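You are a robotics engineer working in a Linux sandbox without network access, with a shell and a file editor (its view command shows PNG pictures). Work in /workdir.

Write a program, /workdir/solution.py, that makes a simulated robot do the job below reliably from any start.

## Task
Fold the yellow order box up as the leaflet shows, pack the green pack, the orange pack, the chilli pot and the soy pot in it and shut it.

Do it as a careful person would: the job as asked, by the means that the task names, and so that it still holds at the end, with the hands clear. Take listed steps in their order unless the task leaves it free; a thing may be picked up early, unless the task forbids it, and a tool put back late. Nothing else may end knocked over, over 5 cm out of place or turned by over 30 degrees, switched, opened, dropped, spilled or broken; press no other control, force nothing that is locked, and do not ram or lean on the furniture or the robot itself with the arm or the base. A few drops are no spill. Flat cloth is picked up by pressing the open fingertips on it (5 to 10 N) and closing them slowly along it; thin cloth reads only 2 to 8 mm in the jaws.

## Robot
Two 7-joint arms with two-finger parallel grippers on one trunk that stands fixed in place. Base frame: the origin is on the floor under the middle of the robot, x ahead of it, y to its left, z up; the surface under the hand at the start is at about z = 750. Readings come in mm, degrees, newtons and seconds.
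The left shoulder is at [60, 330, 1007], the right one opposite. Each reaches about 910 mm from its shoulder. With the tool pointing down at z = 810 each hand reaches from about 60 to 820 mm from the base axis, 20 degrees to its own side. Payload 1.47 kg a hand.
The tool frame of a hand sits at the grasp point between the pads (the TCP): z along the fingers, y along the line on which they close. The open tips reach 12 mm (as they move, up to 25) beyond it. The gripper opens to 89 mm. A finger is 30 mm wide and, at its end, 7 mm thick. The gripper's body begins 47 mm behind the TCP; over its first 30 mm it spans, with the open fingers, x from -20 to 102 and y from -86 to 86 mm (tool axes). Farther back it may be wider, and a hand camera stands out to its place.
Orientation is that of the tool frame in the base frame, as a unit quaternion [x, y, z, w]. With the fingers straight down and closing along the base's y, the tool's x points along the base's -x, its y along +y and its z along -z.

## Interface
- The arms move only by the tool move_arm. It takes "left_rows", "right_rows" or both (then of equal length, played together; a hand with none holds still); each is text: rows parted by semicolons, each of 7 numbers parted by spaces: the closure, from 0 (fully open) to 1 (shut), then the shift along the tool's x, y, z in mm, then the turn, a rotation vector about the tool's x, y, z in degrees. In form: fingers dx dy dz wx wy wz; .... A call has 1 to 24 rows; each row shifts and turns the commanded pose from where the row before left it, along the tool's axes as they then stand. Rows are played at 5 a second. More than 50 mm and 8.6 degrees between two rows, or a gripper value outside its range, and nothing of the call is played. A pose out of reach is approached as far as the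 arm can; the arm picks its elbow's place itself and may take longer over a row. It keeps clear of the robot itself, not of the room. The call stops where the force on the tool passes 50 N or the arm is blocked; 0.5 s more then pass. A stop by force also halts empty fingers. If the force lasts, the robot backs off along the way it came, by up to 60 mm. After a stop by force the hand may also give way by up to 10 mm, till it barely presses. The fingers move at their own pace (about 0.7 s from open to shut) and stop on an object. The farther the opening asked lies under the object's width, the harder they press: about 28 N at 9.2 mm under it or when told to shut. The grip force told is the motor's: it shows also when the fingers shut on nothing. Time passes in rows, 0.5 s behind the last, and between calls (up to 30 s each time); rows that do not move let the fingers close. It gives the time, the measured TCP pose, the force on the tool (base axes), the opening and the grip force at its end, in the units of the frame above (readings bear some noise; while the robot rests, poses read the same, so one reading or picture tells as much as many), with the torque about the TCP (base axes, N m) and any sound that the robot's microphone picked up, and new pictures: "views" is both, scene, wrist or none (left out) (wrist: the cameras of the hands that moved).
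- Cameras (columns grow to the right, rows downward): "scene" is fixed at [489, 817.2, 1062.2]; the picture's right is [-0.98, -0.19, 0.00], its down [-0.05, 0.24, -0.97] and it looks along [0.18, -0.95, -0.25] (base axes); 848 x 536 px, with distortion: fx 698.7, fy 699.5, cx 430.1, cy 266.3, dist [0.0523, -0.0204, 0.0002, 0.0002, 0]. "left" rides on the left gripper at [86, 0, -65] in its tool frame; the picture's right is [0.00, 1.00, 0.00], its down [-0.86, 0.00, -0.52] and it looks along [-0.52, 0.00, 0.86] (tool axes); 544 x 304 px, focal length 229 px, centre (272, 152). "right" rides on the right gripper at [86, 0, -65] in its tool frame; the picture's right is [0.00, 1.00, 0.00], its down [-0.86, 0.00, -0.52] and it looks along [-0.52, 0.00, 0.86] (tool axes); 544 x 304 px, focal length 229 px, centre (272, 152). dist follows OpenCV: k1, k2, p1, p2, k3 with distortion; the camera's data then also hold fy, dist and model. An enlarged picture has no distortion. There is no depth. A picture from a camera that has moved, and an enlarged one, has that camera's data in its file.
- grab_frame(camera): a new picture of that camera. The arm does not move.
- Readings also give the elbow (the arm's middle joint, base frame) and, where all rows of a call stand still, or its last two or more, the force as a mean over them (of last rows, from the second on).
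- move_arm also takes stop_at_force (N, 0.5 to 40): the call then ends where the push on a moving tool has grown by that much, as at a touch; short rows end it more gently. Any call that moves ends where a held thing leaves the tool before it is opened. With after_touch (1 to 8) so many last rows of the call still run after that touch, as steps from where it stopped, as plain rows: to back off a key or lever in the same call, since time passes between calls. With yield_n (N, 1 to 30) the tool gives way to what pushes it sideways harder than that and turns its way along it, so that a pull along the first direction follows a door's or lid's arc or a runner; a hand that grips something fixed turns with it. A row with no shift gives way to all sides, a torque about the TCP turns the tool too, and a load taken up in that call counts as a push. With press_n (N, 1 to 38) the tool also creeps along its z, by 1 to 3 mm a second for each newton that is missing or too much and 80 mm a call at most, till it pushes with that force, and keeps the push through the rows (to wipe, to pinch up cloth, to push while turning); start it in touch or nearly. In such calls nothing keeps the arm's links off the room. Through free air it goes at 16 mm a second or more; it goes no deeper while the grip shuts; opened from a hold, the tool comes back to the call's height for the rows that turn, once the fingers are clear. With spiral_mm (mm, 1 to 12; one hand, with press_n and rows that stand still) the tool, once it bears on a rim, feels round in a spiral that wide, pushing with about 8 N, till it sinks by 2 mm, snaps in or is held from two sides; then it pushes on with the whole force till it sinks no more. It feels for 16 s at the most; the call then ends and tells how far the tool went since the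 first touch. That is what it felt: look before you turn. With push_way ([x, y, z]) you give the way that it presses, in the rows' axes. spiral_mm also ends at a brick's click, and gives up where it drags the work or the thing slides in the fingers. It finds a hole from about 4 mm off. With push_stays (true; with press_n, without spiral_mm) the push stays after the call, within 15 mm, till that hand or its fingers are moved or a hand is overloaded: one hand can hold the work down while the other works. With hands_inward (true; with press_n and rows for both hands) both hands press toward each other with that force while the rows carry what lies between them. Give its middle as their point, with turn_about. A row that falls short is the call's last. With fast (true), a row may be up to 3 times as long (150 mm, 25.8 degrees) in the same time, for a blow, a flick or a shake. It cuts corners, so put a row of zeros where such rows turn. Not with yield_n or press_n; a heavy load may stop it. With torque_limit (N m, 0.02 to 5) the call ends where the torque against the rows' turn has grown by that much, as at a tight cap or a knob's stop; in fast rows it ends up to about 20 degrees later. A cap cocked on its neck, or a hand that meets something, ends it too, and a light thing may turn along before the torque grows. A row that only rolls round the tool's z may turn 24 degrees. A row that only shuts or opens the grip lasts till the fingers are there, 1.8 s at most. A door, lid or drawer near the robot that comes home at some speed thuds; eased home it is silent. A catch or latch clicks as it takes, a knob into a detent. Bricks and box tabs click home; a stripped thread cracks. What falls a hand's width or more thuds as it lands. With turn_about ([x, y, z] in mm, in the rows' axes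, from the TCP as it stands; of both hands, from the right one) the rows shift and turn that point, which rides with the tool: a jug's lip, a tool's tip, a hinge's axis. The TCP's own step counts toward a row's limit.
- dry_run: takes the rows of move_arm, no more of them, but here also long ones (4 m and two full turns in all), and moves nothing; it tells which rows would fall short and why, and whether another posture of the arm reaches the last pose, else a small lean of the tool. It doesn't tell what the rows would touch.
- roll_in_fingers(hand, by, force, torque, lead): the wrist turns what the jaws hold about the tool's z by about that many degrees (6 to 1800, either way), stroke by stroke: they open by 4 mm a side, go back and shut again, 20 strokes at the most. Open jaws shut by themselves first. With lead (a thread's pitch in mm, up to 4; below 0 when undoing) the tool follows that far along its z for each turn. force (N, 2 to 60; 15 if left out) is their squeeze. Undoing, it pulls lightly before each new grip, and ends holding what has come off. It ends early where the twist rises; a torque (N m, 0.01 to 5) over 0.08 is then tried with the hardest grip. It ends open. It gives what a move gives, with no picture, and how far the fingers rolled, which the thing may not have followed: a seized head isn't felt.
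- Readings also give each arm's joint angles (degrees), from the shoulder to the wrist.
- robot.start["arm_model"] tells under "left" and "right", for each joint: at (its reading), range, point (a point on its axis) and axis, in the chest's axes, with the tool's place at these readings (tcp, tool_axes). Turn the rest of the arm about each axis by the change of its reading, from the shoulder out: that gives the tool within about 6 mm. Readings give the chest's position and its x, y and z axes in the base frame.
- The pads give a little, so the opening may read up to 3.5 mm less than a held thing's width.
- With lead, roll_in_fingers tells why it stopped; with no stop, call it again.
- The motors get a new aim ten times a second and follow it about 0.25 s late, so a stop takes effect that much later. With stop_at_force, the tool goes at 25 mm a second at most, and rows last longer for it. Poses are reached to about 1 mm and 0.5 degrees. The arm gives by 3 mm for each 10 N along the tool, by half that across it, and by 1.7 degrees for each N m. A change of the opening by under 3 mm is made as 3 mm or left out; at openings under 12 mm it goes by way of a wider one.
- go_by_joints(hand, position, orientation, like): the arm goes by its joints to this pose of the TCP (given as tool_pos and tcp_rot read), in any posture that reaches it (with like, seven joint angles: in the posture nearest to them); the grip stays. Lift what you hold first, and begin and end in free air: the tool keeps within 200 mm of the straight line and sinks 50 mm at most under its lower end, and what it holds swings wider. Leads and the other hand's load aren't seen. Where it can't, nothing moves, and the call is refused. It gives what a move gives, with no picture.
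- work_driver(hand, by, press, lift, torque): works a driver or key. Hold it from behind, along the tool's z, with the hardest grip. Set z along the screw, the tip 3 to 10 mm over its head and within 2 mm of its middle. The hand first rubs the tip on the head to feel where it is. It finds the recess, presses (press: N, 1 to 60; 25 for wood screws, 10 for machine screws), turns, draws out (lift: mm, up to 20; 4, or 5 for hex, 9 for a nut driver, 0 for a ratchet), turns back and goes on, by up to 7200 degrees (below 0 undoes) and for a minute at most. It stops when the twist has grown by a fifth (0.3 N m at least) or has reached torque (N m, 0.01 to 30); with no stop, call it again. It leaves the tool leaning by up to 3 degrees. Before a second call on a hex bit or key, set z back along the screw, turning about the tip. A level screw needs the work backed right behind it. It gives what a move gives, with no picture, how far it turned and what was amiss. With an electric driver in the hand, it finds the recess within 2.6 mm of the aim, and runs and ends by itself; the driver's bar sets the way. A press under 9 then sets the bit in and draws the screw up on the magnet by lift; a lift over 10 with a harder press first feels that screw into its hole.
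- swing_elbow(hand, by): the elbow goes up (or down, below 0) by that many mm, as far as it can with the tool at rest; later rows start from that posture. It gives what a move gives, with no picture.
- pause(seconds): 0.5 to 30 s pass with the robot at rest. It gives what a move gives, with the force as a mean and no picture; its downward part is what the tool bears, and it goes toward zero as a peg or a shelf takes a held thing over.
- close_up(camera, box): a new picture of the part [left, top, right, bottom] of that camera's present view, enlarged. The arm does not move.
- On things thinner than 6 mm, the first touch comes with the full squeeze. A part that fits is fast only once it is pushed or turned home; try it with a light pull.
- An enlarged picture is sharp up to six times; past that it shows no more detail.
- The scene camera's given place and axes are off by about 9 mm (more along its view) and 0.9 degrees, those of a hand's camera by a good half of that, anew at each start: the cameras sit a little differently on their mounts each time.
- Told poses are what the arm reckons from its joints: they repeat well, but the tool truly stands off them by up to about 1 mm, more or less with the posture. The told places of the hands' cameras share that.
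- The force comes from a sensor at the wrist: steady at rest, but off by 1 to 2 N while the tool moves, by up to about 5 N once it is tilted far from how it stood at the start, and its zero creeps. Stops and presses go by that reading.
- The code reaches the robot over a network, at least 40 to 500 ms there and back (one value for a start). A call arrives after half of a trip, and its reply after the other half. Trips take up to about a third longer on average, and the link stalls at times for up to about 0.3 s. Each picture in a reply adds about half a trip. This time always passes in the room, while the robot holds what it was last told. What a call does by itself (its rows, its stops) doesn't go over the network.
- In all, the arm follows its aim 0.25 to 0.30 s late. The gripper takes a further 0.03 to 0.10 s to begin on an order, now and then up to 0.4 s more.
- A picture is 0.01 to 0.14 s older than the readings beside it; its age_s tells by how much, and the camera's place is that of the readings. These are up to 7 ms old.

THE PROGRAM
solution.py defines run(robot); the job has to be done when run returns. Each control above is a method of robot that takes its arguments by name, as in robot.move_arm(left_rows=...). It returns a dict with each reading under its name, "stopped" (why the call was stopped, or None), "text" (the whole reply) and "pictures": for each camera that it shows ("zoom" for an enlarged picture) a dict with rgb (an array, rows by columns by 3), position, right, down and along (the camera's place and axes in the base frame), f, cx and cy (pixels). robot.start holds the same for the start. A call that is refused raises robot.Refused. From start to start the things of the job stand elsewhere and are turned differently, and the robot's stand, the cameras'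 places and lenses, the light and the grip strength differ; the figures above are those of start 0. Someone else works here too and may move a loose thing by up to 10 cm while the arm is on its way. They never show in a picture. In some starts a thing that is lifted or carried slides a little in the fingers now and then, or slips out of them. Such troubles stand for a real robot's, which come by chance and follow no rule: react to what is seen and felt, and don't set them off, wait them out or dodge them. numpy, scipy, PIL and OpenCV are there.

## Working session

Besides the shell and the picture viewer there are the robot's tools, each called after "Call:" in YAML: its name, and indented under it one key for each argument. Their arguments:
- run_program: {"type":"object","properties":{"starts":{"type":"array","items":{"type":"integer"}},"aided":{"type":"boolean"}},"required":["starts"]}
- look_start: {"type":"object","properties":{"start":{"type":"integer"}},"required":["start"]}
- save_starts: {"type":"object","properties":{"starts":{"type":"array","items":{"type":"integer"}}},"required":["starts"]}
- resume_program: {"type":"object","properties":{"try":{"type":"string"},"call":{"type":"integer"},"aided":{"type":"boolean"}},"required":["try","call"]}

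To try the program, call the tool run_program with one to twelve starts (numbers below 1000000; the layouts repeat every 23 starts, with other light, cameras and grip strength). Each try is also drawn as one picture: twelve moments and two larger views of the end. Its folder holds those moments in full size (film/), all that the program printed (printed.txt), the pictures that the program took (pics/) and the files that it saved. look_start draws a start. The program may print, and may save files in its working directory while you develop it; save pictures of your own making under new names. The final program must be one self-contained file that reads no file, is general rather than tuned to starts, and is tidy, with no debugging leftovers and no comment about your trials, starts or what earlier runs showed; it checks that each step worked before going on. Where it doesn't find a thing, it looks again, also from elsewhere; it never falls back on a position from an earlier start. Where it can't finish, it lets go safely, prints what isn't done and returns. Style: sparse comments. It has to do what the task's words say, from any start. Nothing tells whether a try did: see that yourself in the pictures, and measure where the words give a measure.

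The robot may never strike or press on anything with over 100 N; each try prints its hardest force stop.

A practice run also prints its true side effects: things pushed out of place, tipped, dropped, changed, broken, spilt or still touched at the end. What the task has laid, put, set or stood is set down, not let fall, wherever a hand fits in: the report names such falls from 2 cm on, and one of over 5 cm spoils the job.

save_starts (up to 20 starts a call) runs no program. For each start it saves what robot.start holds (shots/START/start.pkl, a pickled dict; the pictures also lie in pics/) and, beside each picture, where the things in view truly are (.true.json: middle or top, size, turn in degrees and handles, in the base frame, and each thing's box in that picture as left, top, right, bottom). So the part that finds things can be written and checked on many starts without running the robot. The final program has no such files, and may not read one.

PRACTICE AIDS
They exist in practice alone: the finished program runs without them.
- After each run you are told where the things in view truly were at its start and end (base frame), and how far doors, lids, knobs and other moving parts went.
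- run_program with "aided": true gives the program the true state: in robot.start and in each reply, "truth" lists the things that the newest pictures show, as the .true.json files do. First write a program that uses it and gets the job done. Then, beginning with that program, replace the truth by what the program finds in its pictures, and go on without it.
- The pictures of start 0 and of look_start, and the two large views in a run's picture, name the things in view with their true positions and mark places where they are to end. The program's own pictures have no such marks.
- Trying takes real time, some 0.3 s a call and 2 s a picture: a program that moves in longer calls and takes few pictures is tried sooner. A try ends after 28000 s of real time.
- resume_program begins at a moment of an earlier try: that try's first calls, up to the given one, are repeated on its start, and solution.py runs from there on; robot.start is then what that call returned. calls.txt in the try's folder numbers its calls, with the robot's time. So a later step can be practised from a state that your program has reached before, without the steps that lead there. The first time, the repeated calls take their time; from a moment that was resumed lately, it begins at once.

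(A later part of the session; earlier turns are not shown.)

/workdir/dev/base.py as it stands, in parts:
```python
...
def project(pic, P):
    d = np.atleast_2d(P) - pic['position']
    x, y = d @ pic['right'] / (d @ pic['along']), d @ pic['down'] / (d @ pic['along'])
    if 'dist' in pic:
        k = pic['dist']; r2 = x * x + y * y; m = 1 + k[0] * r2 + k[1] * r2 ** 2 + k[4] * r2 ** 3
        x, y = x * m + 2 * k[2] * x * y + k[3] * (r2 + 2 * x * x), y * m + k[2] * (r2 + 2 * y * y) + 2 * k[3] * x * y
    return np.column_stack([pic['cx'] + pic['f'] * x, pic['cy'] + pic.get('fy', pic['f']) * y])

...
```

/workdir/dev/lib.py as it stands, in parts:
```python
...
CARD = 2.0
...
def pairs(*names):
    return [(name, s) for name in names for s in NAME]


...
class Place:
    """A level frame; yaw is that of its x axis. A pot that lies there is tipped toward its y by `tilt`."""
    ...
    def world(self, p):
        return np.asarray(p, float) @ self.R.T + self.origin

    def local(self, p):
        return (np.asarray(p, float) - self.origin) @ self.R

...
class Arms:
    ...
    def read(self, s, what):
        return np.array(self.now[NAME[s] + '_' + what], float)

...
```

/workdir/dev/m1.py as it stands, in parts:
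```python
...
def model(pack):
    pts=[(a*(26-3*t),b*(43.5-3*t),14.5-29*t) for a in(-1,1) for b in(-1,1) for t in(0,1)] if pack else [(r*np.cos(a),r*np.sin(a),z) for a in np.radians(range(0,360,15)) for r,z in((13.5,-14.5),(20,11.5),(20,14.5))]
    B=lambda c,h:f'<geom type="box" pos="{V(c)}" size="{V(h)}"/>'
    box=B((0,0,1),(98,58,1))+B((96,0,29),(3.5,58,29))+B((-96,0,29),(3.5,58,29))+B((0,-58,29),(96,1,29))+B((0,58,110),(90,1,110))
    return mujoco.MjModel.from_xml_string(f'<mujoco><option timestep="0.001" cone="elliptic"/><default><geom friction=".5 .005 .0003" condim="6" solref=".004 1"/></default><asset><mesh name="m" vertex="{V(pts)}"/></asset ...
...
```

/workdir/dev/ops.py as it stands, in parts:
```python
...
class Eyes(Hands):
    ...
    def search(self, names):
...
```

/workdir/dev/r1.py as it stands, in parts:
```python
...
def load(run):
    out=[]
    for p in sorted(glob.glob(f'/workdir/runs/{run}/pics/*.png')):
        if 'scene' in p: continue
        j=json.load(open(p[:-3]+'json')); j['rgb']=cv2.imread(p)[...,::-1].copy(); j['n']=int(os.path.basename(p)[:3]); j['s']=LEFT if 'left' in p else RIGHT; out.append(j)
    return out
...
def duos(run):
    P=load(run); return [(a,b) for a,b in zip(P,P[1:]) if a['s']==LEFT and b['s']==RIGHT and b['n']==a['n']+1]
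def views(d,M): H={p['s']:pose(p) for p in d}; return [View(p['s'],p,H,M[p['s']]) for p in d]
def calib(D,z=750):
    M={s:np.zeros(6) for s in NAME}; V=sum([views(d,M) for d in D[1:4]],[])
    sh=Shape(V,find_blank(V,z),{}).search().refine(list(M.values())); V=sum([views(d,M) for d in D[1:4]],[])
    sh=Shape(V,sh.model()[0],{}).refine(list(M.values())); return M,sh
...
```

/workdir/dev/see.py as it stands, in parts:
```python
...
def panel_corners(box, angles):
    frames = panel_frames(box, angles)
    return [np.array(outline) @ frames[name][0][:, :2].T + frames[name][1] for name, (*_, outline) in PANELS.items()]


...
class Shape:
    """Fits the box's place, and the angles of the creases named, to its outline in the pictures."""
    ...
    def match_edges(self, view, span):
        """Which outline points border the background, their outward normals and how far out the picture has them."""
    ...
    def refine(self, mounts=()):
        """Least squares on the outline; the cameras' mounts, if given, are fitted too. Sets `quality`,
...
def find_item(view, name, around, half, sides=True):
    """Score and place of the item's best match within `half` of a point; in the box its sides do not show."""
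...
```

```bash
cd /workdir && cat dev/lib.py; cat dev/dbg.py; cat mkdev; cat dev/x5.py
```

```text
import re

import numpy as np
import cv2
from scipy.optimize import least_squares
from scipy.spatial.transform import Rotation as Rot

LEFT, RIGHT = -1, 1
NAME = {LEFT: 'left', RIGHT: 'right'}
FULL = 88.8
TABLE_Z = 750
STAND_FRONT = 180
WORK_X = 485


class Failed(Exception):
    pass


def turn(v):
    return cv2.Rodrigues(np.radians(np.asarray(v, float)))[0]


def turn_of(R):
    return Rot.from_matrix(R).as_rotvec(degrees=True)


def sind(a):
    return np.sin(np.radians(a))


def cosd(a):
    return np.cos(np.radians(a))


def wrap(a):
    return (a + 180) % 360 - 180


def arc(a0, a1, step=8):
    return np.linspace(a0, a1, int(np.ceil(abs(a1 - a0) / step)) + 1)


# ---------------------------------------------------------------- the blank
# Box frame: origin on the table under the middle of the floor, x to the right, y toward the lid.

CARD = 2.0
HALF_X, HALF_Y, WALL = 98.3, 58.4, 57.0


def blank_panels():
    """name: (parent, point on the crease, axis of the crease, outline as it lies flat)"""
    def both(half):
        return half + [(-x, y) for x, y in reversed(half)]
    corner = [(62 + 24 * cosd(a), 258.5 + 24 * sind(a)) for a in (0, 22.5, 45, 67.5, 90)]
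    panels = {
        'floor': (None, (0, 0), (1, 0), both([(98.3, -58.4), (98.3, 58.4)])),
        'front': ('floor', (0, -58.4), (-1, 0), both([(96.8, -115.4), (96.8, -58.4)])),
        'back': ('floor', (0, 58.4), (1, 0), both([(96.0, 58.4), (96.0, 115.2)])),
        'lid': ('back', (0, 115.2), (1, 0), both([(90.5, 115.2), (90.5, 230.3)])),
        'tuck': ('lid', (0, 230.3), (1, 0), both([(86, 230.3)] + corner)),
    }
    ear = [(96, 60.6), (147, 60.6), (151.3, 64.5), (151.3, 98.5), (126, 112), (96, 114)]
    wing = [(90, 117.5), (97, 118.7), (105, 122), (114, 129), (126, 145), (139.3, 167.5), (139.3, 208.5), (90, 226)]
    for s in (LEFT, RIGHT):
        for name, parent, x, shape in (
                ('front ear', 'front', 96, [(x, -y) for x, y in reversed(ear)]),
                ('back ear', 'back', 96, ear),
                ('wing', 'lid', 90, wing),
                ('outer', 'floor', 98.3, [(98.3, -60), (155.3, -60), (155.3, 60), (98.3, 60)]),
                ('top', ('outer', s), 155.3, [(155.3, -57), (160, -57), (160, 57), (155.3, 57)]),
                ('inner', ('top', s), 160, [(160, -56.5), (217, -53.5), (217, 53.5), (160, 56.5)])):
            outline = [(s * u, y) for u, y in shape]
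            panels[name, s] = (parent, (s * x, 0), (0, -s), outline[::s])
    return panels


def along_outline(outline, step=7):
    points, directions = [], []
    for a, b in zip(outline, outline[1:] + outline[:1]):
        a, way = np.array([*a, 0]), np.array([*np.subtract(b, a), 0])
        n = max(1, round(np.linalg.norm(way) / step))
        points += [a + way * (k + 0.5) / n for k in range(n)]
        directions += [way / np.linalg.norm(way)] * n
    return np.array(points), np.array(directions)


PANELS = blank_panels()
EDGES = {name: along_outline(panel[3]) for name, panel in PANELS.items()}
RIM = np.vstack([points for points, _ in EDGES.values()])

# name: (width, colour)
ITEMS = {'green pack': (50, (55, 130, 50)), 'orange pack': (50, (215, 105, 25)),
         'chilli pot': (40, (170, 35, 28)), 'soy pot': (40, (35, 25, 20))}
ITEM_TOP = 29
ON_SIDE, UPSIDE_DOWN = 79, 180


def is_pack(name):
    return name.endswith('pack')


def pairs(*names):
    return [(name, s) for name in names for s in NAME]


# ---------------------------------------------------------------- the arms

def reach(gap):
    """How far the fingertips stand beyond the TCP at this opening."""
    return np.sqrt(55 ** 2 - (gap / 2 - 8) ** 2) - 29.7


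class Pose:
    """Opening, point midway between the fingertips, and tool axes."""

    def __init__(self, gap, tip, R):
        self.gap, self.tip, self.R = gap, np.array(tip, float), R

    @property
    def tcp(self):
        return self.tip - self.R[:, 2] * reach(self.gap)

    def moved(self, by=(0, 0, 0), gap=None):
        return Pose(self.gap if gap is None else gap, self.tip + by, self.R)

    def toward(self, other, t):
        return Pose(self.gap + t * (other.gap - self.gap), self.tip + t * (other.tip - self.tip),
                    self.R @ turn(t * turn_of(self.R.T @ other.R)))


class Place:
    """A level frame; yaw is that of its x axis. A pot that lies there is tipped toward its y by `tilt`."""

    def __init__(self, x, y, z, yaw, tilt=0):
        self.origin, self.yaw, self.tilt, self.R = np.array([x, y, z], float), yaw, tilt, turn([0, 0, yaw])

    def toward(self, other, t):
        return Place(*self.origin + t * (other.origin - self.origin), self.yaw + t * wrap(other.yaw - self.yaw))

    def world(self, p):
        return np.asarray(p, float) @ self.R.T + self.origin

    def local(self, p):
        return (np.asarray(p, float) - self.origin) @ self.R

    def pose(self, s, u, y, z, gap=0, cam=0, out=0, back=0, at=(0, 0)):
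        """Hand pose for side s, with u = s * x. The camera points cam degrees outward from +y; the hand leans
        outward and toward +y. The point placed is `at`: (toward the camera, outward at cam = 0) from the tips' middle."""
        x = np.array([s * sind(cam), cosd(cam), 0])
        down = np.array([0, 0, -1.0])
        R = self.R @ turn([-back, s * out, 0]) @ np.column_stack([x, np.cross(down, x), down])
        return Pose(gap, self.world([s * u, y, z]) - R @ [at[0], s * at[1], 0], R)


FORWARD = np.diag([1.0, -1.0, -1.0])


def lean_and_heading(R):
    """Splits tool axes into a lean from the vertical (rotation vector) and the camera's heading."""
    axis = np.cross([0, 0, -1], R[:, 2])
    size = np.linalg.norm(axis)
    lean = axis / max(size, 1e-9) * np.degrees(np.arctan2(size, -R[2, 2]))
    x = turn(-lean) @ R[:, 0]
    return lean, np.degrees(np.arctan2(x[1], x[0]))


def bearing(s, pose):
    """Heading from the shoulder to the wrist."""
    x, y, _ = pose.tcp - 247 * pose.R[:, 2]
    return np.degrees(np.arctan2(y + 330 * s, x - 60))


def in_reach(s, pose):
    """The pose, drawn toward the shoulder if the arm would be stretched there."""
    x, y, z = pose.tcp - 247 * pose.R[:, 2] - [60, -330 * s, 1007]
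    share = min(1, np.sqrt(690 ** 2 - z ** 2) / np.hypot(x, y))
    return pose.moved([(share - 1) * x, (share - 1) * y, 0])


class Arms:
    def __init__(self, robot):
        self.robot, self.now, self.clicks = robot, dict(robot.start), 0
        self.aim = {s: self.measured(s) for s in NAME}

    def read(self, s, what):
        return np.array(self.now[NAME[s] + '_' + what], float)

    def measured(self, s, gap=None):
        gap = min(float(self.read(s, 'opening')), FULL) if gap is None else gap
        R = Rot.from_quat(self.read(s, 'tcp_rot')).as_matrix()
        return Pose(gap, self.read(s, 'tool_pos') + R[:, 2] * reach(gap), R)

    def rows(self, s, poses):
        last, rows = self.aim[s], []
        for p in poses:
            row = [np.clip(1 - p.gap / FULL, 0, 1), *last.R.T @ (p.tcp - last.tcp), *turn_of(last.R.T @ p.R)]
            rows.append(' '.join('%.4f' % v for v in row))
            last = p
        return '; '.join(rows)

    def sample(self, s, keys, step):
        """Row poses along straight legs through the key poses."""
        last, poses = self.aim[s], []
        for key in keys:
            spin = np.linalg.norm(turn_of(last.R.T @ key.R)) / 8.3
            n = max(np.linalg.norm(key.tcp - last.tcp) / step, spin, abs(key.gap - last.gap) / max(step, 10))
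            n = max(1, int(np.ceil(n - 1e-6)))
            poses += [last.toward(key, k / n) for k in range(1, n + 1)]
            last = key
        return poses

    def swing(self, s, a, b):
        """Key poses from a to b. The hand comes upright on the way, which keeps the wrist clear of its
        stretched posture, and rolls the way round that its last joint allows."""
        (lean_a, head_a), (lean_b, head_b) = lean_and_heading(a.R), lean_and_heading(b.R)
        q = self.read(s, 'joint angles')
        near = bearing(s, a) - s * (q[6] + q[4] * cosd(q[5] / 2))
        head_a = near + wrap(head_a - near)
        head_b = bearing(s, b) + wrap(head_b - bearing(s, b))
        direct = np.linalg.norm(lean_b - lean_a) < 25 and abs(head_b - head_a) < 45
        keys = []
        for t in np.arange(1, 10) / 9:
            lean = lean_a + t * (lean_b - lean_a) if direct else max(0, 1 - 3 * t) * lean_a + max(0, 3 * t - 2) * lean_b
            head = head_a + (head_b - head_a) * np.clip(1.8 * t - 0.4, 0, 1)
            keys.append(Pose(a.gap + t * (b.gap - a.gap), a.tip + t * (b.tip - a.tip), turn(lean) @ turn([0, 0, head]) @ FORWARD))
        return keys

    def sync(self, s):
        """In free air the aim is set to the measured pose, so that errors do not add up."""
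        off = np.linalg.norm(self.measured(s).tcp - self.aim[s].tcp)
        self.aim[s] = self.measured(s, self.aim[s].gap)
        if off > 15:
            raise Failed('the %s arm fell short by %d mm' % (NAME[s], off))

    def posture(self, s, pose, twist):
        """Joint angles for the pose with the upper arm twisted that far; 0 has the elbow in line with the wrist."""
        model = self.robot.start['arm_model'][NAME[s]]
        def misses(rest):
            R, t = np.eye(3), np.array(self.robot.start['chest position'], float)
            for angle, point, axis in zip(np.insert(rest, 2, twist) - model['at'], model['point'], model['axis']):
                fold = turn(np.multiply(axis, angle))
                R, t = R @ fold, t + R @ (point - fold @ point)
            return np.r_[R @ model['tcp'] + t - pose.tcp, 5 * turn_of(model['tool_axes'] @ R.T @ pose.R)]
        ahead = bearing(s, pose)
        rest = least_squares(misses, [s * ahead, 0, 110, 0, 70, s * wrap(ahead - lean_and_heading(pose.R)[1])]).x
        return np.insert(rest, 2, twist).tolist()

    def jump(self, s, pose, twist=0):
        """Goes by the joints; on straight rows the elbow drifts, and can draw the wrist into its stretched posture."""
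        self.now.update(self.robot.go_by_joints(hand=NAME[s], position=pose.tcp.tolist(), like=self.posture(s, pose, twist),
                                                orientation=Rot.from_matrix(pose.R).as_quat().tolist()))
        self.aim[s] = pose
        self.sync(s)

    def straighten(self, s):
        """Brings the elbow back in line. An upright upper arm has no side to swing it to, so the hand steps out or in."""
        (_, tilt, twist, *_), pose = self.read(s, 'joint angles'), self.aim[s]
        if abs(twist) > 10:
            self.jump(s, pose.moved(turn([0, 0, bearing(s, pose)])[:, 0] * np.copysign(80, tilt) * (abs(tilt) < 14)))
            self.move({s: [pose] * 2})
            self.sync(s)

    def move(self, ways, step=40, carrying=False, **options):
        """Takes each hand in `ways` through its key poses; returns why it stopped early, or None."""
        plans = {s: self.sample(s, keys if isinstance(keys, list) else [keys], step) for s, keys in ways.items()}
        n = max(map(len, plans.values()))
        plans = {s: p + p[-1:] * (n - len(p)) for s, p in plans.items()}
        while any(plans.values()):
            part = {s: p[:24] for s, p in plans.items()}
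            reply = self.robot.move_arm(**{NAME[s] + '_rows': self.rows(s, p) for s, p in part.items()}, **options)
            self.now.update(reply)
            self.clicks += str(reply.get('heard')).count('click')
            short = re.search(r'out of reach.*', reply['text'])
            stop = reply['stopped'] or short and short.group()
            if not stop:
                self.aim.update({s: p[-1] for s, p in part.items()})
                plans = {s: p[24:] for s, p in plans.items()}
                continue
            row = re.search(r'row (\d+)', stop)
            row = min(int(row.group(1)) if row else 24, min(map(len, part.values()))) - 1
            pressing = {s: p for s, p in self.aim.items() if s not in part and np.linalg.norm(self.measured(s).tcp - p.tcp) > 2}
            self.aim = {s: self.measured(s, part[s][row].gap if s in part else p.gap) for s, p in self.aim.items()}
            slightly_short = 'stretched' in stop or re.search(r'short by \d\.\d+ mm and \d\.', stop)
            if slightly_short and all(len(p) > row + 1 for p in plans.values()):
                row += 1
            # Card that comes away from a pushing finger is also reported as a lost load.
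            elif carrying or 'left the tool' not in stop:
                return stop
            rest = {s: p[row:] for s, p in plans.items()}
            return (pressing and self.move(pressing, 4)) or self.move(rest, max(step, 45), carrying, **options)
        return None


def short(k): return k.replace('yellow order box ', '').replace('left ', 'L').replace('right ', 'R').replace(' wall', '').replace(' flap', '').replace('lid wing', 'wing').replace('front ear', 'fe').replace('back ear', 'be').replace('wall ', '')
def sh(k): return k if isinstance(k, str) else NAME[k[1]][0].upper() + {'front ear': 'fe', 'back ear': 'be'}.get(k[0], k[0])
import sys, pickle, base64, traceback
LOG = None
def say(*a): print(*a, file=LOG, flush=True)
class Count:
    def __init__(s, r, n): s.r, s.n, s.start, s.T, s.elbow = r, n, r.start, {}, []
    def __getattr__(s, k):
        f = getattr(s.r, k)
        if k == 'Refused': return f
        def g(**a):
            r = f(**a); s.n += 1
            s.T.update({t['name']: t for t in r.get('truth') or []})
            if 'left_elbow' in r: s.elbow.append([*r['left_elbow'], *r['right_elbow']])
            if r.get('heard'): say('SOUND', s.n, r['heard'])
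            if r.get('stopped') and ('as much as' not in r['stopped'] or a.get('stop_at_force', 0) > 10): say('STOP', s.n, r['stopped'][:70])
            for l in r.get('text', '').split('\n'):
                if any(w in l for w in ('short', 'reach', 'limit ')): say('NOTE', s.n, l[:200])
            return r
        return g
STATE = None
FIRST = 0
class Dev(Job):
    ang = {}
    def __init__(self, robot):
        st = pickle.loads(base64.b64decode(STATE)) if STATE else None
        self.aided = 'truth' in robot.start
        super().__init__(Count(robot, st['n'] if st else 0))
        if st:
            self.arms.aim = {h: Pose(*v) for h, v in st['aim'].items()}; self.box = Place(*st['box']); Dev.ang = st['ang']
            self.items = {k: Place(*v) for k, v in st['items'].items()}; self.mounts, self.angles = st['mounts'], st['angles']
            self.fallen, self.squeeze = st.get('fallen', set()), st.get('squeeze', 0)
            if st['goal']: self.goal = Place(*st['goal']); self.edge = Place(*self.goal.world([0, -85, 0]), self.goal.yaw)
    def look(self, hands=NAME):
        V = super().look(hands); R = self.robot
        pics = {NAME[v.s]: {**v.picture, 'rgb': cv2.imencode('.jpg', v.picture['rgb'], [1, 97])[1]} for v in V}
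        pickle.dump(dict(pics=pics, T=R.T, box=(*self.box.origin, self.box.yaw), now={k: v for k, v in self.arms.now.items() if k[:4] in ('left', 'righ')}, angles=self.angles, mounts=self.mounts), open('shot%03d.pkl' % R.n, 'wb'))
        return V
    def mark(self, tag, data=None):
        R = self.robot
        if self.aided and data is None: R.grab_frame(camera='scene')
        T = R.T; t = T.get('yellow order box')
        if tag == 'spot':
            n, sc, p = data; t = T.get(n)
            e = (p.origin[:2] - t['centre'][:2]).round() if t else ''
            return say(R.n, 'spot', n, '%.2f' % sc, 'at', p.origin[:2].round(), 'e', e, round(wrap(p.yaw - t['yaw'])) if t and 'pack' in n else '', 'tilt %d/%d z %d/%d yaw %d' % (p.tilt, t.get('tilt', 0), p.origin[2], t['centre'][2], p.yaw) if t else '', 'F' * (n in self.fallen))
        A = {short(k): round(v['now']) for k, v in T.items() if 'now' in v}
        box = self.box
        if tag == 'SURVEY':
            box, ang = data.model()
            tag += ' q %.2f at %s %.0f ' % (data.quality, box.origin[:2].round(), box.yaw) + ' '.join('%s %d/%s' % (sh(k), ang[k], A.get(sh(k), '?')) for k in data.creases)
        ch = {k: v for k, v in A.items() if abs(v - self.ang.get(k, 0)) > 1}; Dev.ang = {**self.ang, **ch}
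        s = f"{tag}: {' '.join('%s=%d' % i for i in ch.items())} | " + (f"box {np.round(box.local(t['centre']) - [0, 0, 1]).astype(int)} {wrap(t['yaw'] - box.yaw):.0f}" + (f" tilt {t['tilt']:.0f}" if t['tilt'] > .5 else '') if t else '')
        for h in NAME:
            F = self.box.R.T @ self.arms.read(h, 'force')
            if np.linalg.norm(F) > 1.5: s += f" {NAME[h][0]}F{np.round(F).astype(int)}"
        pl = lambda p: (*p.origin, p.yaw, p.tilt)
        st = dict(n=R.n, aim={h: (p.gap, p.tip, p.R) for h, p in self.arms.aim.items()}, box=pl(box), ang=Dev.ang, items={k: pl(p) for k, p in self.items.items()},
                  fallen=self.fallen, squeeze=self.squeeze, mounts=self.mounts, angles=data.model()[1] if data else self.angles, goal=pl(self.goal) if self.goal else None)
        open('states.txt', 'a').write(f"{R.n} {base64.b64encode(pickle.dumps(st)).decode()}\n")
        E = np.array(R.elbow or [[0] * 6]); R.elbow = R.elbow[-1:]
        say(R.n, s, '| J', *['%d,%d,%d,%d' % tuple(self.arms.read(h, 'joint angles')[[2, 4, 5, 6]]) for h in NAME], 'Ry %d z %d %d' % (E[:, 4].min(), E[:, 2].min(), E[:, 5].min()), 't', round(self.arms.now['clock']))
    def steps(self):
        def logged(name, f):
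            def g():
                say('##', name)
                try: f()
                except Exception as e:
                    say('FAILED', repr(e), '' if isinstance(e, Failed) else traceback.format_exc()); self.mark('end'); raise
            return name, g
        return [logged(*s) for s in super().steps()[FIRST:]] + [('', lambda: self.mark('DONE'))]
Job = Dev
plain_run = run
def run(robot):
    global LOG
    LOG = open('log.txt', 'w')
    plain_run(robot)
#!/bin/bash
cd /workdir; ./mk dev/lib.py dev/see.py dev/ops.py dev/job.py dev/dbg.py "$@"

FIRST = 5
class X5(Job):
    tricks = {}
    def __init__(self, robot):
        super().__init__(robot)
        self.a = robot.start['clock'] < 830
        M, box, self.robot.n, gx = ([[0.5, -0.1, -1.4, -0.5, 0.9, 0.2], [-6.8, 0.8, -10.1, -4.1, -4.7, 7.9]], (535.9, -17.1, 750, -88.9), 291, 533) if self.a else (
            [[1.4, 4.3, 1.8, 2.3, -3.7, -1.0], [-7.5, 0.4, -8.3, -5.2, -1.2, -4.2]], (482.4, 63.3, 750, -88), 349, 380)
        self.mounts = {LEFT: np.array(M[0]), RIGHT: np.array(M[1])}; self.box = Place(*box)
        self.goal = Place(gx, box[1], 750, -90); self.edge = Place(*self.goal.world([0, -85, 0]), -90)
        self.angles = dict.fromkeys(['front', 'back'] + pairs('outer', 'top', 'inner', 'front ear', 'back ear'), 90)
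    def carry_in(self, name, x, y):
        kind = (self.tricks.get(name) or [None]).pop(0); s = self.side(name)
        if not kind: return super().carry_in(name, x, y)
        say('INJECT', name, kind); _, u, v, z = kind
        if kind[0] == 'drop':
            at = self.take(s, name, 16)
            way = [(self.over(s, s * max(a, u), b), c) for a, b, c in ((170, -15, 72), (u, -15, 72), (u, v, z))]
            self.carry(s, name, self.way_to(at, self.over(s, s * 270, -15), 38) + way)
            self.go(s, [self.arms.aim[s].moved(gap=ITEMS[name][0] + 14)] * 3)
            self.go(s, [self.item_hand(name, self.over(s, s * a, -15), 95, 60) for a in (u, 270)])
        else:
            self.make_room(s, name); self.survey(); self.spot(name, self.views, self.items[name].origin, 100); u0, v0, _ = self.seat(name)
            H = lambda u, v, z, g: self.P(s, u - 6, v, z, g, 90, 40)
            self.travel(s, H(s * u0, v0, 60, 68), 100); self.go(s, H(s * u0, v0, 13, 68), 15); self.close_on(s, name)
            self.go(s, [H(200, v, 13, self.squeeze), H(u, v, 13, self.squeeze)] + [H(u, v, 13, 60)] * 3 + [H(285, v, 20, 60)], 10)
            self.items[name] = Place(*self.box.world([s * u, v, 0]), 0)
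        self.fallen.add(name)
    def pack(self, name, x, y):
        if name not in self.done: super().pack(name, x, y)
    def spread(self):
        if self.a: super().spread()
    def fill(self):
        name = 'orange pack' if self.a else 'soy pot'; self.done = ['green pack'] if self.a else list(ITEMS)[:3]
        for n, u, v in zip(ITEMS, (-42, 42, -1, 1), (4, 4, 28, -19)): self.items[n] = Place(*self.box.world([u, v, 0]), 90)
        if self.a: self.items.update({'chilli pot': Place(717, 294, 750, 0), 'soy pot': Place(729, -454, 750, 0)})
        self.fallen.add(name); self.survey(); say('in box', self.seen_in_box(name), self.seat(name))
        self.tricks = {'chilli pot': [('drop', 116, -15, 72), ('plant', 121, 58, 0)], 'soy pot': [('drop', 128, -15, 72), ('plant', 121, 62, 0)]} if self.a else {}
        super().fill()
Job = X5
```

```bash
cd /workdir && ls runs/064_start191/pics/*.png | wc -l; cat > dev/r3.py <<'E'
import sys; __name__='x'
exec(open('/workdir/dev/r1.py').read())
run='064_start191'
D=duos(run); print([d[0]['n'] for d in D]); M,sh=calib(D); print(sh.quality,np.round(list(M.values()),1).tolist())
import pickle; pickle.dump(M,open('/tmp/M191.pkl','wb'))
g=Place(480,69,750,-86)
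A=dict.fromkeys(['front','back']+pairs('outer','top','inner','front ear','back ear'),90)
for d in D:
    if d[0]['n']>270:
        V=views(d,M); sh=Shape(V,g,A,[]).search().refine(); b=sh.model()[0]
        if sh.quality<0.5: print(d[0]['n'],'low',round(sh.quality,2)); continue
        out=[]
        for name in ('green pack','chilli pot','orange pack'):
            for v in V:
                sc,p=find_item(v,name,b.world([0,0,CARD]),90,False); out.append('%.2f %s'%(sc,b.local(p.origin)[:2].round().astype(int)))
        print(d[0]['n'],round(sh.quality,2),b.origin.round(1),round(b.yaw,1),' | '.join(out),flush=True)
E
timeout 560 python3 dev/r3.py
```

```text
300
[10, 24, 29, 37, 91, 103, 110, 121, 147, 193, 205, 218, 256, 273, 322, 340, 344, 354, 361, 365, 369, 380, 384, 395, 399, 403, 408, 418, 422, 433, 437, 441, 445, 456, 460, 470, 475, 479, 483, 493, 498, 508, 512, 516, 521, 531, 535, 545, 550, 554, 558, 568, 573, 583, 587, 591, 595, 606, 610, 620, 624, 629, 633, 643, 647, 657, 662, 666, 670, 680, 697, 724, 729, 739, 743, 747, 751, 762, 766, 776, 780, 784, 789, 799, 803, 813, 817, 822, 826, 836, 840, 850, 854, 859, 863, 873, 877, 887, 891, 896, 900, 910, 914, 924, 928, 932, 937, 947, 951, 961, 965, 969, 973, 984, 988, 998]
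0.9253567508232712 [[2.3, -2.5, 2.1, -2.4, -1.4, -4.1], [-12.6, -7.7, -14.9, -0.0, 0.9, -0.8]]
273 low 0.06
322 0.75 [480.3  68.2 750. ] -86.5 -0.00 [ 203 -267] | -0.00 [ 203 -267] | 0.00 [ 168 -190] | 0.00 [ 168 -190] | -0.00 [ 203 -267] | 0.00 [ 203 -267]
340 0.55 [479.5  68.1 750. ] -86.4 0.80 [-41   6] | 0.71 [-46   6] | 0.00 [ 167 -190] | 0.00 [ 167 -190] | 0.33 [-10  86] | -0.00 [ 202 -267]
344 0.75 [479.5  66.5 750. ] -86.3 -0.00 [ 202 -268] | 0.21 [-27 -60] | 0.00 [ 167 -190] | 0.00 [ 167 -190] | -0.00 [ 202 -268] | 0.00 [ 202 -268]
354 0.9 [480.4  68.7 750. ] -86.4 0.00 [ 202 -267] | -0.00 [ 202 -267] | 0.00 [ 167 -190] | -0.00 [ 167 -190] | 0.00 [ 202 -267] | 0.00 [ 202 -267]
361 0.54 [478.6  67.8 750. ] -86.5 0.00 [ 203 -267] | 0.00 [ 203 -267] | 0.00 [ 168 -190] | 0.00 [ 168 -190] | 0.00 [ 203 -267] | 0.00 [ 203 -267]
365 low 0.0
369 0.92 [480.5  68.5 750. ] -86.2 0.81 [-44   5] | 0.82 [-44   5] | 0.00 [ 167 -191] | -0.00 [ 167 -191] | 0.05 [-40  -7] | -0.00 [ 201 -268]
380 0.57 [479.9  68.  750. ] -86.6 0.79 [-41   5] | 0.73 [-47   6] | 0.00 [ 168 -189] | 0.00 [ 168 -189] | 0.10 [-30  51] | 0.00 [ 203 -267]
384 0.75 [479.6  66.7 750. ] -86.3 -0.00 [ 202 -268] | 0.17 [-26 -59] | 0.00 [ 167 -190] | 0.00 [ 167 -190] | -0.00 [ 202 -268] | -0.00 [ 202 -268]
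395 0.92 [480.2  68.8 750. ] -86.4 0.00 [ 202 -267] | -0.00 [ 202 -267] | 0.00 [ 167 -190] | 0.00 [ 167 -190] | 0.00 [ 202 -267] | 0.00 [ 202 -267]
399 0.6 [478.5  68.1 750. ] -86.3 0.00 [ 202 -268] | 0.00 [ 202 -268] | 0.00 [ 167 -190] | 0.00 [ 167 -190] | 0.00 [ 202 -268] | 0.00 [ 202 -268]
403 low 0.0
408 0.9 [480.2  68.2 750. ] -86.2 0.81 [-44   5] | 0.82 [-44   5] | 0.00 [ 167 -191] | -0.00 [ 167 -191] | 0.04 [-39 -10] | 0.00 [ 201 -268]
418 0.57 [479.6  68.  750. ] -86.3 0.80 [-41   6] | 0.72 [-47   6] | 0.00 [ 167 -190] | 0.00 [ 167 -190] | 0.11 [-32  52] | -0.00 [ 202 -267]
422 0.75 [479.5  66.2 750. ] -86.4 -0.00 [ 203 -267] | 0.16 [-25 -57] | -0.00 [ 168 -190] | 0.00 [ 168 -190] | -0.00 [ 203 -267] | -0.00 [ 203 -267]
433 0.91 [480.2  68.7 750. ] -86.2 0.00 [ 202 -268] | -0.00 [ 202 -268] | 0.00 [ 167 -190] | -0.00 [ 167 -190] | 0.00 [ 202 -268] | 0.00 [ 202 -268]
437 0.56 [478.6  68.2 750. ] -86.3 0.00 [ 202 -267] | 0.00 [ 202 -267] | 0.00 [ 167 -190] | 0.00 [ 167 -190] | 0.00 [ 202 -267] | 0.00 [ 202 -267]
441 low 0.0
445 0.91 [480.4  68.3 750. ] -86.1 0.81 [-44   5] | 0.82 [-44   5] | 0.00 [ 167 -191] | 0.00 [ 167 -191] | 0.00 [ 201 -268] | -0.00 [ 201 -268]
456 0.57 [479.9  68.2 750. ] -86.5 0.79 [-41   6] | 0.72 [-46   6] | 0.00 [ 168 -190] | 0.00 [ 168 -190] | 0.07 [-26  51] | 0.00 [ 203 -267]
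460 0.74 [479.7  66.5 750. ] -86.3 -0.00 [ 202 -267] | 0.18 [-29 -61] | 0.00 [ 167 -190] | 0.00 [ 167 -190] | -0.00 [ 202 -267] | -0.00 [ 202 -267]
470 0.89 [480.2  68.7 750. ] -86.3 0.00 [ 202 -267] | -0.00 [ 202 -267] | 0.00 [ 167 -190] | -0.00 [ 167 -190] | 0.00 [ 202 -267] | 0.00 [ 202 -267]
475 0.6 [478.6  68.  750. ] -86.4 0.00 [ 202 -267] | 0.00 [ 202 -267] | 0.00 [ 167 -190] | 0.00 [ 167 -190] | 0.00 [ 202 -267] | -0.00 [ 202 -267]
479 low 0.0
483 0.9 [480.4  68.1 750. ] -86.2 0.82 [-44   5] | 0.82 [-44   5] | 0.00 [ 167 -191] | 0.00 [ 167 -191] | 0.03 [-38 -11] | -0.00 [ 201 -268]
493 0.56 [479.8  67.8 750. ] -86.5 0.80 [-41   6] | 0.70 [-47   6] | 0.00 [ 168 -190] | 0.00 [ 168 -190] | 0.31 [24 88] | 0.00 [ 203 -267]
498 0.74 [479.5  66.4 750. ] -86.3 -0.00 [ 202 -268] | 0.19 [-28 -61] | 0.00 [ 167 -190] | 0.00 [ 167 -190] | -0.00 [ 202 -268] | -0.00 [ 202 -268]
508 0.9 [480.3  68.7 750. ] -86.3 0.00 [ 202 -267] | -0.00 [ 202 -267] | 0.00 [ 167 -190] | -0.00 [ 167 -190] | 0.00 [ 202 -267] | 0.00 [ 202 -267]
512 0.6 [478.7  67.9 750. ] -86.5 0.00 [ 203 -267] | -0.00 [ 203 -267] | 0.00 [ 168 -190] | 0.00 [ 168 -190] | 0.00 [ 203 -267] | 0.00 [ 203 -267]
516 low 0.0
521 0.93 [480.5  68.2 750. ] -86.1 0.81 [-44   5] | 0.82 [-44   5] | 0.00 [ 167 -191] | -0.00 [ 167 -191] | 0.04 [-39 -10] | 0.00 [ 201 -268]
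531 0.52 [479.4  67.8 750. ] -86.6 0.80 [-42   5] | 0.71 [-47   6] | 0.00 [ 168 -189] | 0.00 [ 168 -189] | 0.34 [-13  85] | 0.00 [ 203 -267]
535 0.76 [479.5  66.7 750. ] -86.3 -0.00 [ 202 -267] | 0.15 [-28 -58] | 0.00 [ 167 -190] | 0.00 [ 167 -190] | -0.00 [ 202 -267] | -0.00 [ 202 -267]
545 0.92 [480.2  68.6 750. ] -86.3 0.00 [ 202 -268] | -0.00 [ 202 -268] | 0.00 [ 167 -190] | -0.00 [ 167 -190] | 0.00 [ 202 -268] | 0.00 [ 202 -268]
550 0.58 [478.6  67.8 750. ] -86.4 0.00 [ 203 -267] | 0.00 [ 203 -267] | 0.00 [ 168 -190] | 0.00 [ 168 -190] | 0.00 [ 203 -267] | 0.00 [ 203 -267]
554 low 0.0
558 0.91 [480.4  68.3 750. ] -86.2 0.81 [-44   5] | 0.82 [-44   5] | 0.01 [-24  19] | 0.00 [ 167 -191] | 0.05 [-43  -6] | 0.00 [ 201 -268]
568 0.6 [479.9  68.5 750. ] -86.3 0.79 [-41   6] | 0.73 [-46   6] | 0.00 [ 167 -190] | 0.00 [ 167 -190] | 0.11 [-32  52] | 0.00 [ 202 -268]
573 0.75 [479.5  66.8 750. ] -86.3 -0.00 [ 202 -268] | 0.19 [-27 -60] | -0.00 [ 167 -190] | 0.00 [ 167 -190] | -0.00 [ 202 -268] | -0.00 [ 202 -268]
583 0.91 [480.2  68.7 750. ] -86.4 0.00 [ 202 -267] | -0.00 [ 202 -267] | 0.00 [ 167 -190] | -0.00 [ 167 -190] | 0.00 [ 202 -267] | 0.00 [ 202 -267]
587 0.55 [478.7  68.5 750. ] -86.2 0.00 [ 202 -268] | 0.00 [ 202 -268] | 0.00 [ 167 -190] | 0.00 [ 167 -190] | 0.00 [ 202 -268] | -0.00 [ 202 -268]
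591 low 0.0
595 0.91 [480.5  68.2 750. ] -86.1 0.81 [-44   5] | 0.82 [-44   5] | 0.00 [ 167 -191] | 0.00 [ 167 -191] | 0.00 [ 201 -268] | -0.00 [ 201 -268]
606 0.52 [479.7  67.7 750. ] -86.3 0.80 [-41   6] | 0.72 [-47   7] | -0.00 [ 167 -190] | 0.00 [ 167 -190] | 0.10 [-30  51] | -0.00 [ 202 -268]
610 0.76 [479.4  66.3 750. ] -86.3 -0.00 [ 202 -268] | 0.18 [-24 -57] | 0.00 [ 167 -190] | 0.00 [ 167 -190] | -0.00 [ 202 -268] | 0.00 [ 202 -268]
620 0.9 [480.3  68.8 750. ] -86.4 0.00 [ 202 -267] | -0.00 [ 202 -267] | 0.00 [ 167 -190] | 0.00 [ 167 -190] | 0.00 [ 202 -267] | 0.00 [ 202 -267]
624 0.64 [478.6  68.  750. ] -86.5 0.00 [ 203 -267] | -0.00 [ 203 -267] | 0.00 [ 168 -190] | 0.00 [ 168 -190] | 0.00 [ 203 -267] | -0.00 [ 203 -267]
629 low 0.0
633 0.91 [480.5  68.2 750. ] -86.2 0.81 [-44   5] | 0.82 [-44   5] | 0.00 [ 167 -191] | 0.00 [ 167 -191] | 0.03 [-39 -10] | -0.00 [ 201 -268]
643 0.57 [479.7  68.3 750. ] -86.4 0.79 [-41   6] | 0.73 [-47   6] | -0.00 [ 168 -190] | 0.00 [ 168 -190] | 0.10 [-31  52] | 0.00 [ 202 -267]
647 0.76 [479.5  66.9 750. ] -86.3 -0.00 [ 202 -268] | 0.18 [-23 -57] | 0.00 [ 167 -190] | 0.00 [ 167 -190] | -0.00 [ 202 -268] | -0.00 [ 202 -268]
657 0.91 [480.5  68.8 750. ] -86.3 0.00 [ 202 -267] | 0.00 [ 202 -267] | 0.00 [ 167 -190] | 0.00 [ 167 -190] | 0.00 [ 202 -267] | 0.00 [ 202 -267]
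662 0.6 [478.6  68.3 750. ] -86.3 0.00 [ 202 -268] | 0.00 [ 202 -268] | 0.00 [ 167 -190] | 0.00 [ 167 -190] | 0.00 [ 202 -268] | 0.00 [ 202 -268]
666 low 0.0
670 0.9 [480.5  68.2 750. ] -86.2 0.81 [-44   5] | 0.82 [-44   5] | 0.00 [ 167 -191] | -0.00 [ 167 -191] | 0.04 [-40  -9] | -0.00 [ 201 -268]
680 0.69 [480.3  67.9 750. ] -86.4 0.79 [-41   5] | 0.73 [-47   5] | -0.00 [ 167 -190] | 0.00 [ 167 -190] | 0.11 [-32  52] | -0.00 [ 202 -267]
697 0.66 [479.8  67.9 750. ] -86.5 0.80 [-41   6] | 0.72 [-47   6] | 0.34 [ 3 30] | 0.18 [ 55 -25] | 0.83 [46  5] | 0.79 [39  7]
724 0.52 [480.2  67.9 750. ] -86.0 -0.00 [ 201 -268] | 0.67 [-65   6] | 0.77 [ 3 28] | 0.72 [-3 29] | 0.82 [66  5] | 0.39 [41  6]
729 0.74 [479.4  66.  750. ] -86.3 -0.00 [ 202 -268] | 0.09 [-59 -56] | -0.00 [ 167 -190] | 0.16 [ 43 -26] | -0.00 [ 202 -268] | 0.25 [ 69 -53]
739 0.92 [480.2  68.8 750. ] -86.4 0.00 [ 202 -267] | -0.00 [ 202 -267] | 0.04 [-78  18] | 0.19 [ 75 -27] | 0.06 [-49  25] | 0.69 [63  4]
743 0.58 [478.6  67.5 750. ] -86.4 0.00 [ 202 -267] | 0.00 [ 202 -267] | 0.00 [ 167 -190] | 0.16 [ 89 -15] | 0.00 [ 202 -267] | 0.34 [ 74 -13]
747 low 0.0
751 0.93 [480.4  68.4 750. ] -86.2 0.74 [-61   5] | 0.78 [-62   5] | 0.81 [ 0 29] | 0.79 [-1 28] | 0.83 [63  6] | 0.65 [62  5]
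762 0.54 [479.9  68.3 750. ] -86.1 -0.00 [ 201 -268] | 0.67 [-64   5] | 0.76 [ 3 28] | 0.71 [-3 29] | 0.82 [65  5] | 0.37 [44  7]
766 0.74 [479.6  66.1 750. ] -86.3 -0.00 [ 202 -268] | 0.09 [-59 -57] | 0.00 [ 167 -190] | 0.18 [ 44 -26] | -0.00 [ 202 -268] | 0.25 [ 71 -52]
776 0.92 [479.9  68.8 750. ] -86.3 0.00 [ 202 -268] | -0.00 [ 202 -268] | 0.04 [-79  19] | 0.19 [ 76 -27] | 0.07 [-49  23] | 0.68 [63  5]
780 0.61 [478.8  67.6 750. ] -86.4 0.00 [ 202 -267] | 0.00 [ 202 -267] | 0.00 [ 167 -190] | 0.16 [ 88 -15] | 0.00 [ 202 -267] | 0.28 [89 -6]
784 low 0.0
789 0.93 [480.4  68.3 750. ] -86.2 0.74 [-62   5] | 0.77 [-62   5] | 0.80 [ 0 29] | 0.78 [ 0 29] | 0.83 [63  5] | 0.65 [62  5]
799 0.57 [480.5  68.3 750. ] -85.9 0.10 [-48 -56] | 0.65 [-64   6] | 0.77 [ 2 27] | 0.73 [-2 29] | 0.81 [65  5] | 0.41 [42  5]
803 0.76 [479.5  66.5 750. ] -86.3 -0.00 [ 202 -267] | 0.09 [-61 -58] | 0.00 [ 167 -190] | 0.16 [ 45 -26] | -0.00 [ 202 -267] | 0.25 [ 60 -54]
813 0.94 [480.2  68.6 750. ] -86.3 0.00 [ 202 -268] | 0.00 [ 202 -268] | 0.04 [-79  19] | 0.19 [ 76 -28] | 0.04 [-50  25] | 0.68 [63  5]
817 0.6 [478.7  67.7 750. ] -86.4 0.00 [ 202 -267] | 0.00 [ 202 -267] | 0.00 [ 167 -190] | 0.16 [ 89 -18] | 0.00 [ 202 -267] | 0.28 [89 -5]
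822 low 0.0
826 0.89 [480.4  68.3 750. ] -86.2 0.74 [-62   5] | 0.77 [-62   5] | 0.80 [ 0 28] | 0.79 [-1 29] | 0.83 [63  5] | 0.64 [62  5]
836 0.57 [480.1  67.9 750. ] -86.2 -0.00 [-152 -152] | 0.64 [-65   6] | 0.78 [ 2 28] | 0.73 [-3 29] | 0.82 [65  5] | 0.39 [45  7]
840 0.75 [479.5  66.1 750. ] -86.2 -0.00 [ 202 -268] | 0.10 [-55 -56] | 0.00 [ 167 -190] | 0.15 [ 44 -26] | -0.00 [ 202 -268] | 0.25 [ 64 -53]
850 0.91 [480.   68.9 750. ] -86.4 0.00 [ 202 -267] | -0.00 [ 202 -267] | 0.04 [-78  19] | 0.18 [ 76 -27] | 0.05 [-50  24] | 0.68 [63  5]
854 0.56 [478.7  68.  750. ] -86.3 0.00 [ 202 -268] | 0.00 [ 202 -268] | 0.00 [ 167 -190] | 0.16 [ 89 -15] | 0.00 [ 202 -268] | 0.28 [90 -6]
859 low 0.0
863 0.92 [480.3  68.3 750. ] -86.2 0.74 [-62   6] | 0.77 [-62   6] | 0.81 [ 0 29] | 0.79 [-1 29] | 0.83 [63  6] | 0.65 [62  5]
873 0.55 [480.4  68.1 750. ] -86.0 -0.00 [ 200 -269] | 0.64 [-64   6] | 0.76 [ 2 28] | 0.72 [-3 29] | 0.82 [65  5] | 0.40 [45  6]
877 0.74 [479.5  67.1 750. ] -86.4 -0.00 [ 202 -267] | 0.11 [-54 -56] | -0.00 [ 167 -190] | 0.16 [ 46 -26] | -0.00 [ 202 -267] | 0.25 [ 71 -53]
887 0.92 [480.   68.9 750. ] -86.3 0.00 [ 202 -267] | -0.00 [ 202 -267] | 0.04 [-78  19] | 0.19 [ 75 -27] | 0.06 [-49  23] | 0.68 [63  4]
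891 0.59 [478.5  67.7 750. ] -86.3 0.00 [ 202 -267] | 0.00 [ 202 -267] | 0.00 [ 167 -190] | 0.17 [ 91 -18] | 0.00 [ 202 -267] | 0.34 [ 74 -13]
896 low 0.0
900 0.92 [480.5  68.3 750. ] -86.2 0.74 [-62   5] | 0.77 [-62   5] | 0.80 [ 0 28] | 0.78 [-1 29] | 0.83 [63  5] | 0.65 [62  5]
910 0.54 [480.2  68.4 750. ] -86.0 -0.00 [-152 -151] | 0.67 [-64   5] | 0.77 [ 2 27] | 0.71 [-2 29] | 0.81 [65  5] | 0.38 [45  7]
914 0.75 [479.6  66.5 750. ] -86.4 -0.00 [ 202 -267] | 0.09 [-59 -59] | 0.00 [ 167 -190] | 0.14 [ 45 -26] | -0.00 [ 202 -267] | 0.24 [ 69 -53]
924 0.9 [480.3  68.8 750. ] -86.3 0.00 [ 202 -267] | -0.00 [ 202 -267] | 0.00 [ 167 -190] | 0.19 [ 76 -27] | 0.04 [-49  25] | 0.67 [63  4]
928 0.57 [478.7  67.4 750. ] -86.5 0.00 [ 203 -267] | 0.00 [ 203 -267] | 0.00 [ 168 -190] | 0.16 [ 89 -15] | 0.00 [ 203 -267] | 0.28 [90 -6]
932 low 0.0
937 0.93 [480.6  68.3 750. ] -86.1 0.74 [-61   6] | 0.78 [-62   6] | 0.81 [ 0 29] | 0.79 [-1 28] | 0.84 [63  6] | 0.65 [62  5]
947 0.55 [479.7  68.2 750. ] -86.2 0.00 [-196   64] | 0.67 [-64   6] | 0.76 [ 3 28] | 0.71 [-3 29] | 0.81 [65  5] | 0.39 [45  7]
951 0.75 [479.6  66.8 750. ] -86.3 -0.00 [ 202 -268] | -0.00 [-169 -154] | 0.00 [ 167 -190] | 0.15 [ 44 -26] | -0.00 [ 202 -268] | 0.27 [ 57 -56]
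961 0.92 [480.   68.8 750. ] -86.3 0.00 [ 202 -267] | -0.00 [ 202 -267] | 0.05 [-79  19] | 0.18 [ 76 -27] | 0.04 [-49  27] | 0.69 [63  5]
965 0.61 [478.5  67.9 750. ] -86.3 0.00 [ 202 -267] | -0.00 [ 202 -267] | 0.00 [ 167 -190] | 0.16 [ 90 -19] | 0.00 [ 202 -267] | 0.28 [90 -4]
969 low 0.0
973 0.92 [480.4  68.3 750. ] -86.2 0.74 [-62   6] | 0.77 [-62   6] | 0.80 [ 0 28] | 0.79 [-1 29] | 0.83 [63  5] | 0.65 [62  5]
984 0.52 [480.1  68.2 750. ] -86.2 -0.00 [-151 -152] | 0.66 [-64   5] | 0.77 [ 3 28] | 0.70 [-3 29] | 0.82 [66  6] | 0.38 [44  7]
988 0.76 [479.4  66.8 750. ] -86.3 -0.00 [ 202 -268] | 0.08 [-57 -61] | 0.00 [ 167 -190] | 0.16 [ 44 -26] | -0.00 [ 202 -268] | 0.26 [ 59 -55]
998 0.92 [480.2  68.9 750. ] -86.3 0.00 [ 202 -267] | -0.00 [ 202 -267] | 0.04 [-78  19] | 0.19 [ 76 -27] | 0.07 [-49  24] | 0.71 [63  5]
```

```bash
cd /workdir && cat > dev/r4.py <<'E'
import sys; __name__='x'
exec(open('/workdir/dev/r1.py').read())
run='064_start195'
D=duos(run); print([d[0]['n'] for d in D]); M,sh=calib(D); print(sh.quality,np.round(list(M.values()),1).tolist())
import pickle; pickle.dump(M,open('/tmp/M195.pkl','wb'))
E
python3 dev/r4.py; sed -n '175,300p' runs/064_start195/calls.txt | cut -c1-150
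```

```text
[10, 24, 29, 40, 105, 117, 128, 141, 167, 213, 225, 236, 274, 334, 338]
0.9696016771488469 [[-3.6, -1.7, 6.6, -3.3, 2.2, -1.0], [2.3, -4.1, 1.7, -6.8, 1.4, 4.1]]
175 424.2 s go_by_joints
176 425.6 s move_arm
177 429.5 s move_arm
178 429.6 s grab_frame
179 429.7 s grab_frame
180 433.7 s move_arm
181 436.4 s move_arm
182 438.0 s move_arm
183 441.5 s move_arm
184 442.7 s move_arm
185 443.6 s move_arm
186 446.2 s move_arm
187 449.9 s move_arm
188 452.9 s move_arm
189 453.0 s grab_frame
190 453.2 s grab_frame
191 457.1 s move_arm
192 459.9 s move_arm
193 461.6 s move_arm
194 462.8 s move_arm
195 464.0 s move_arm
196 464.9 s move_arm
197 467.5 s move_arm
198 471.2 s move_arm
199 471.3 s grab_frame
200 471.5 s grab_frame
201 475.4 s move_arm
202 478.1 s move_arm
203 479.8 s move_arm
204 485.2 s move_arm
205 494.9 s move_arm
206 497.0 s move_arm
207 498.4 s move_arm
208 501.5 s move_arm
209 511.2 s move_arm
210 512.6 s move_arm
211 513.9 s move_arm
212 514.7 s move_arm
213 517.4 s move_arm
214 521.0 s move_arm
215 523.7 s move_arm
216 525.3 s move_arm
217 529.0 s move_arm
218 538.7 s move_arm
219 540.7 s move_arm
220 542.2 s move_arm
221 545.2 s move_arm
222 555.0 s move_arm
223 556.6 s move_arm
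224 557.7 s move_arm
225 558.6 s move_arm
226 561.2 s move_arm
227 565.5 s move_arm
228 567.0 s go_by_joints
229 568.4 s move_arm
230 572.1 s move_arm
231 573.2 s go_by_joints
232 574.7 s move_arm
233 574.8 s grab_frame
234 574.9 s grab_frame
235 579.6 s move_arm
236 581.5 s move_arm
237 585.1 s move_arm
238 590.3 s move_arm
239 592.1 s move_arm
240 594.6 s move_arm
241 596.0 s move_arm
242 599.1 s move_arm
243 602.5 s move_arm
244 604.0 s move_arm
245 605.4 s move_arm
246 608.5 s move_arm
247 611.6 s move_arm
248 613.2 s move_arm
249 617.6 s move_arm
250 620.2 s move_arm
251 622.2 s move_arm
252 624.1 s move_arm
253 625.1 s move_arm
254 626.0 s move_arm
255 630.1 s move_arm
256 632.7 s move_arm
257 636.3 s move_arm
258 637.9 s move_arm
259 640.4 s move_arm
260 645.8 s move_arm
261 646.9 s move_arm
262 650.3 s move_arm
263 652.2 s move_arm
264 653.6 s move_arm
265 657.2 s move_arm
266 660.4 s move_arm
267 664.8 s move_arm
268 667.3 s move_arm
269 669.3 s move_arm
270 671.1 s move_arm
271 672.2 s move_arm
272 673.0 s move_arm
273 673.9 s move_arm
274 674.7 s move_arm
275 675.6 s move_arm
276 676.6 s move_arm
277 684.9 s move_arm
278 687.7 s move_arm
279 690.4 s move_arm
280 697.8 s move_arm
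281 705.0 s move_arm
282 708.8 s move_arm
283 711.6 s move_arm
284 715.0 s move_arm
285 719.9 s move_arm
286 721.2 s go_by_joints
287 722.6 s move_arm
288 727.5 s move_arm
289 727.6 s grab_frame
290 727.7 s grab_frame
291 731.1 s move_arm
292 734.1 s move_arm
293 734.2 s grab_frame
294 734.4 s grab_frame
```

```bash
cd /workdir && cat > dev/r5.py <<'E'
import sys,pickle; __name__='x'
exec(open('/workdir/dev/r1.py').read())
def draw(V,sh,z=2):
    ims=[]
    for v in V:
        im=cv2.resize(v.picture['rgb'],None,fx=z,fy=z,interpolation=cv2.INTER_CUBIC)
        if sh:
          for c in panel_corners(*sh):
            cv2.polylines(im,[np.int32((v.project(c)+.5)*z*8)],True,(0,255,255),1,cv2.LINE_AA,3)
        ims.append(im)
    return np.hstack(ims)
if sys.argv[1:]==['191']:
    D=duos('064_start191'); M=pickle.load(open('/tmp/M191.pkl','rb'))
    A=dict.fromkeys(['front','back']+pairs('outer','top','inner','front ear','back ear'),90)
    rows=[]
    for d in D:
        if d[0]['n'] in (340,344):
            V=views(d,M); sh=Shape(V,Place(480,69,750,-86),A,[]).search().refine()
            print([(m[0].sum(),m[3]) for m in [sh.match_edges(v,2.5) for v in V]])
            rows.append(draw(V,sh.model(),1.5))
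            if d[0]['n']==340: rows.append(cv2.resize(np.hstack([np.dstack([v.yellow*255,v.yellow*255,v.hidden*255]).astype(np.uint8) for v in V]),None,fx=1.5,fy=1.5))
    cv2.imwrite('/tmp/a.png',np.vstack(rows)[...,::-1])
E
python3 dev/r5.py 191
```

```text
[(np.int64(219), np.int64(269)), (np.int64(116), np.int64(126))]
[(np.int64(131), np.int64(134)), (np.int64(77), np.int64(130))]
```

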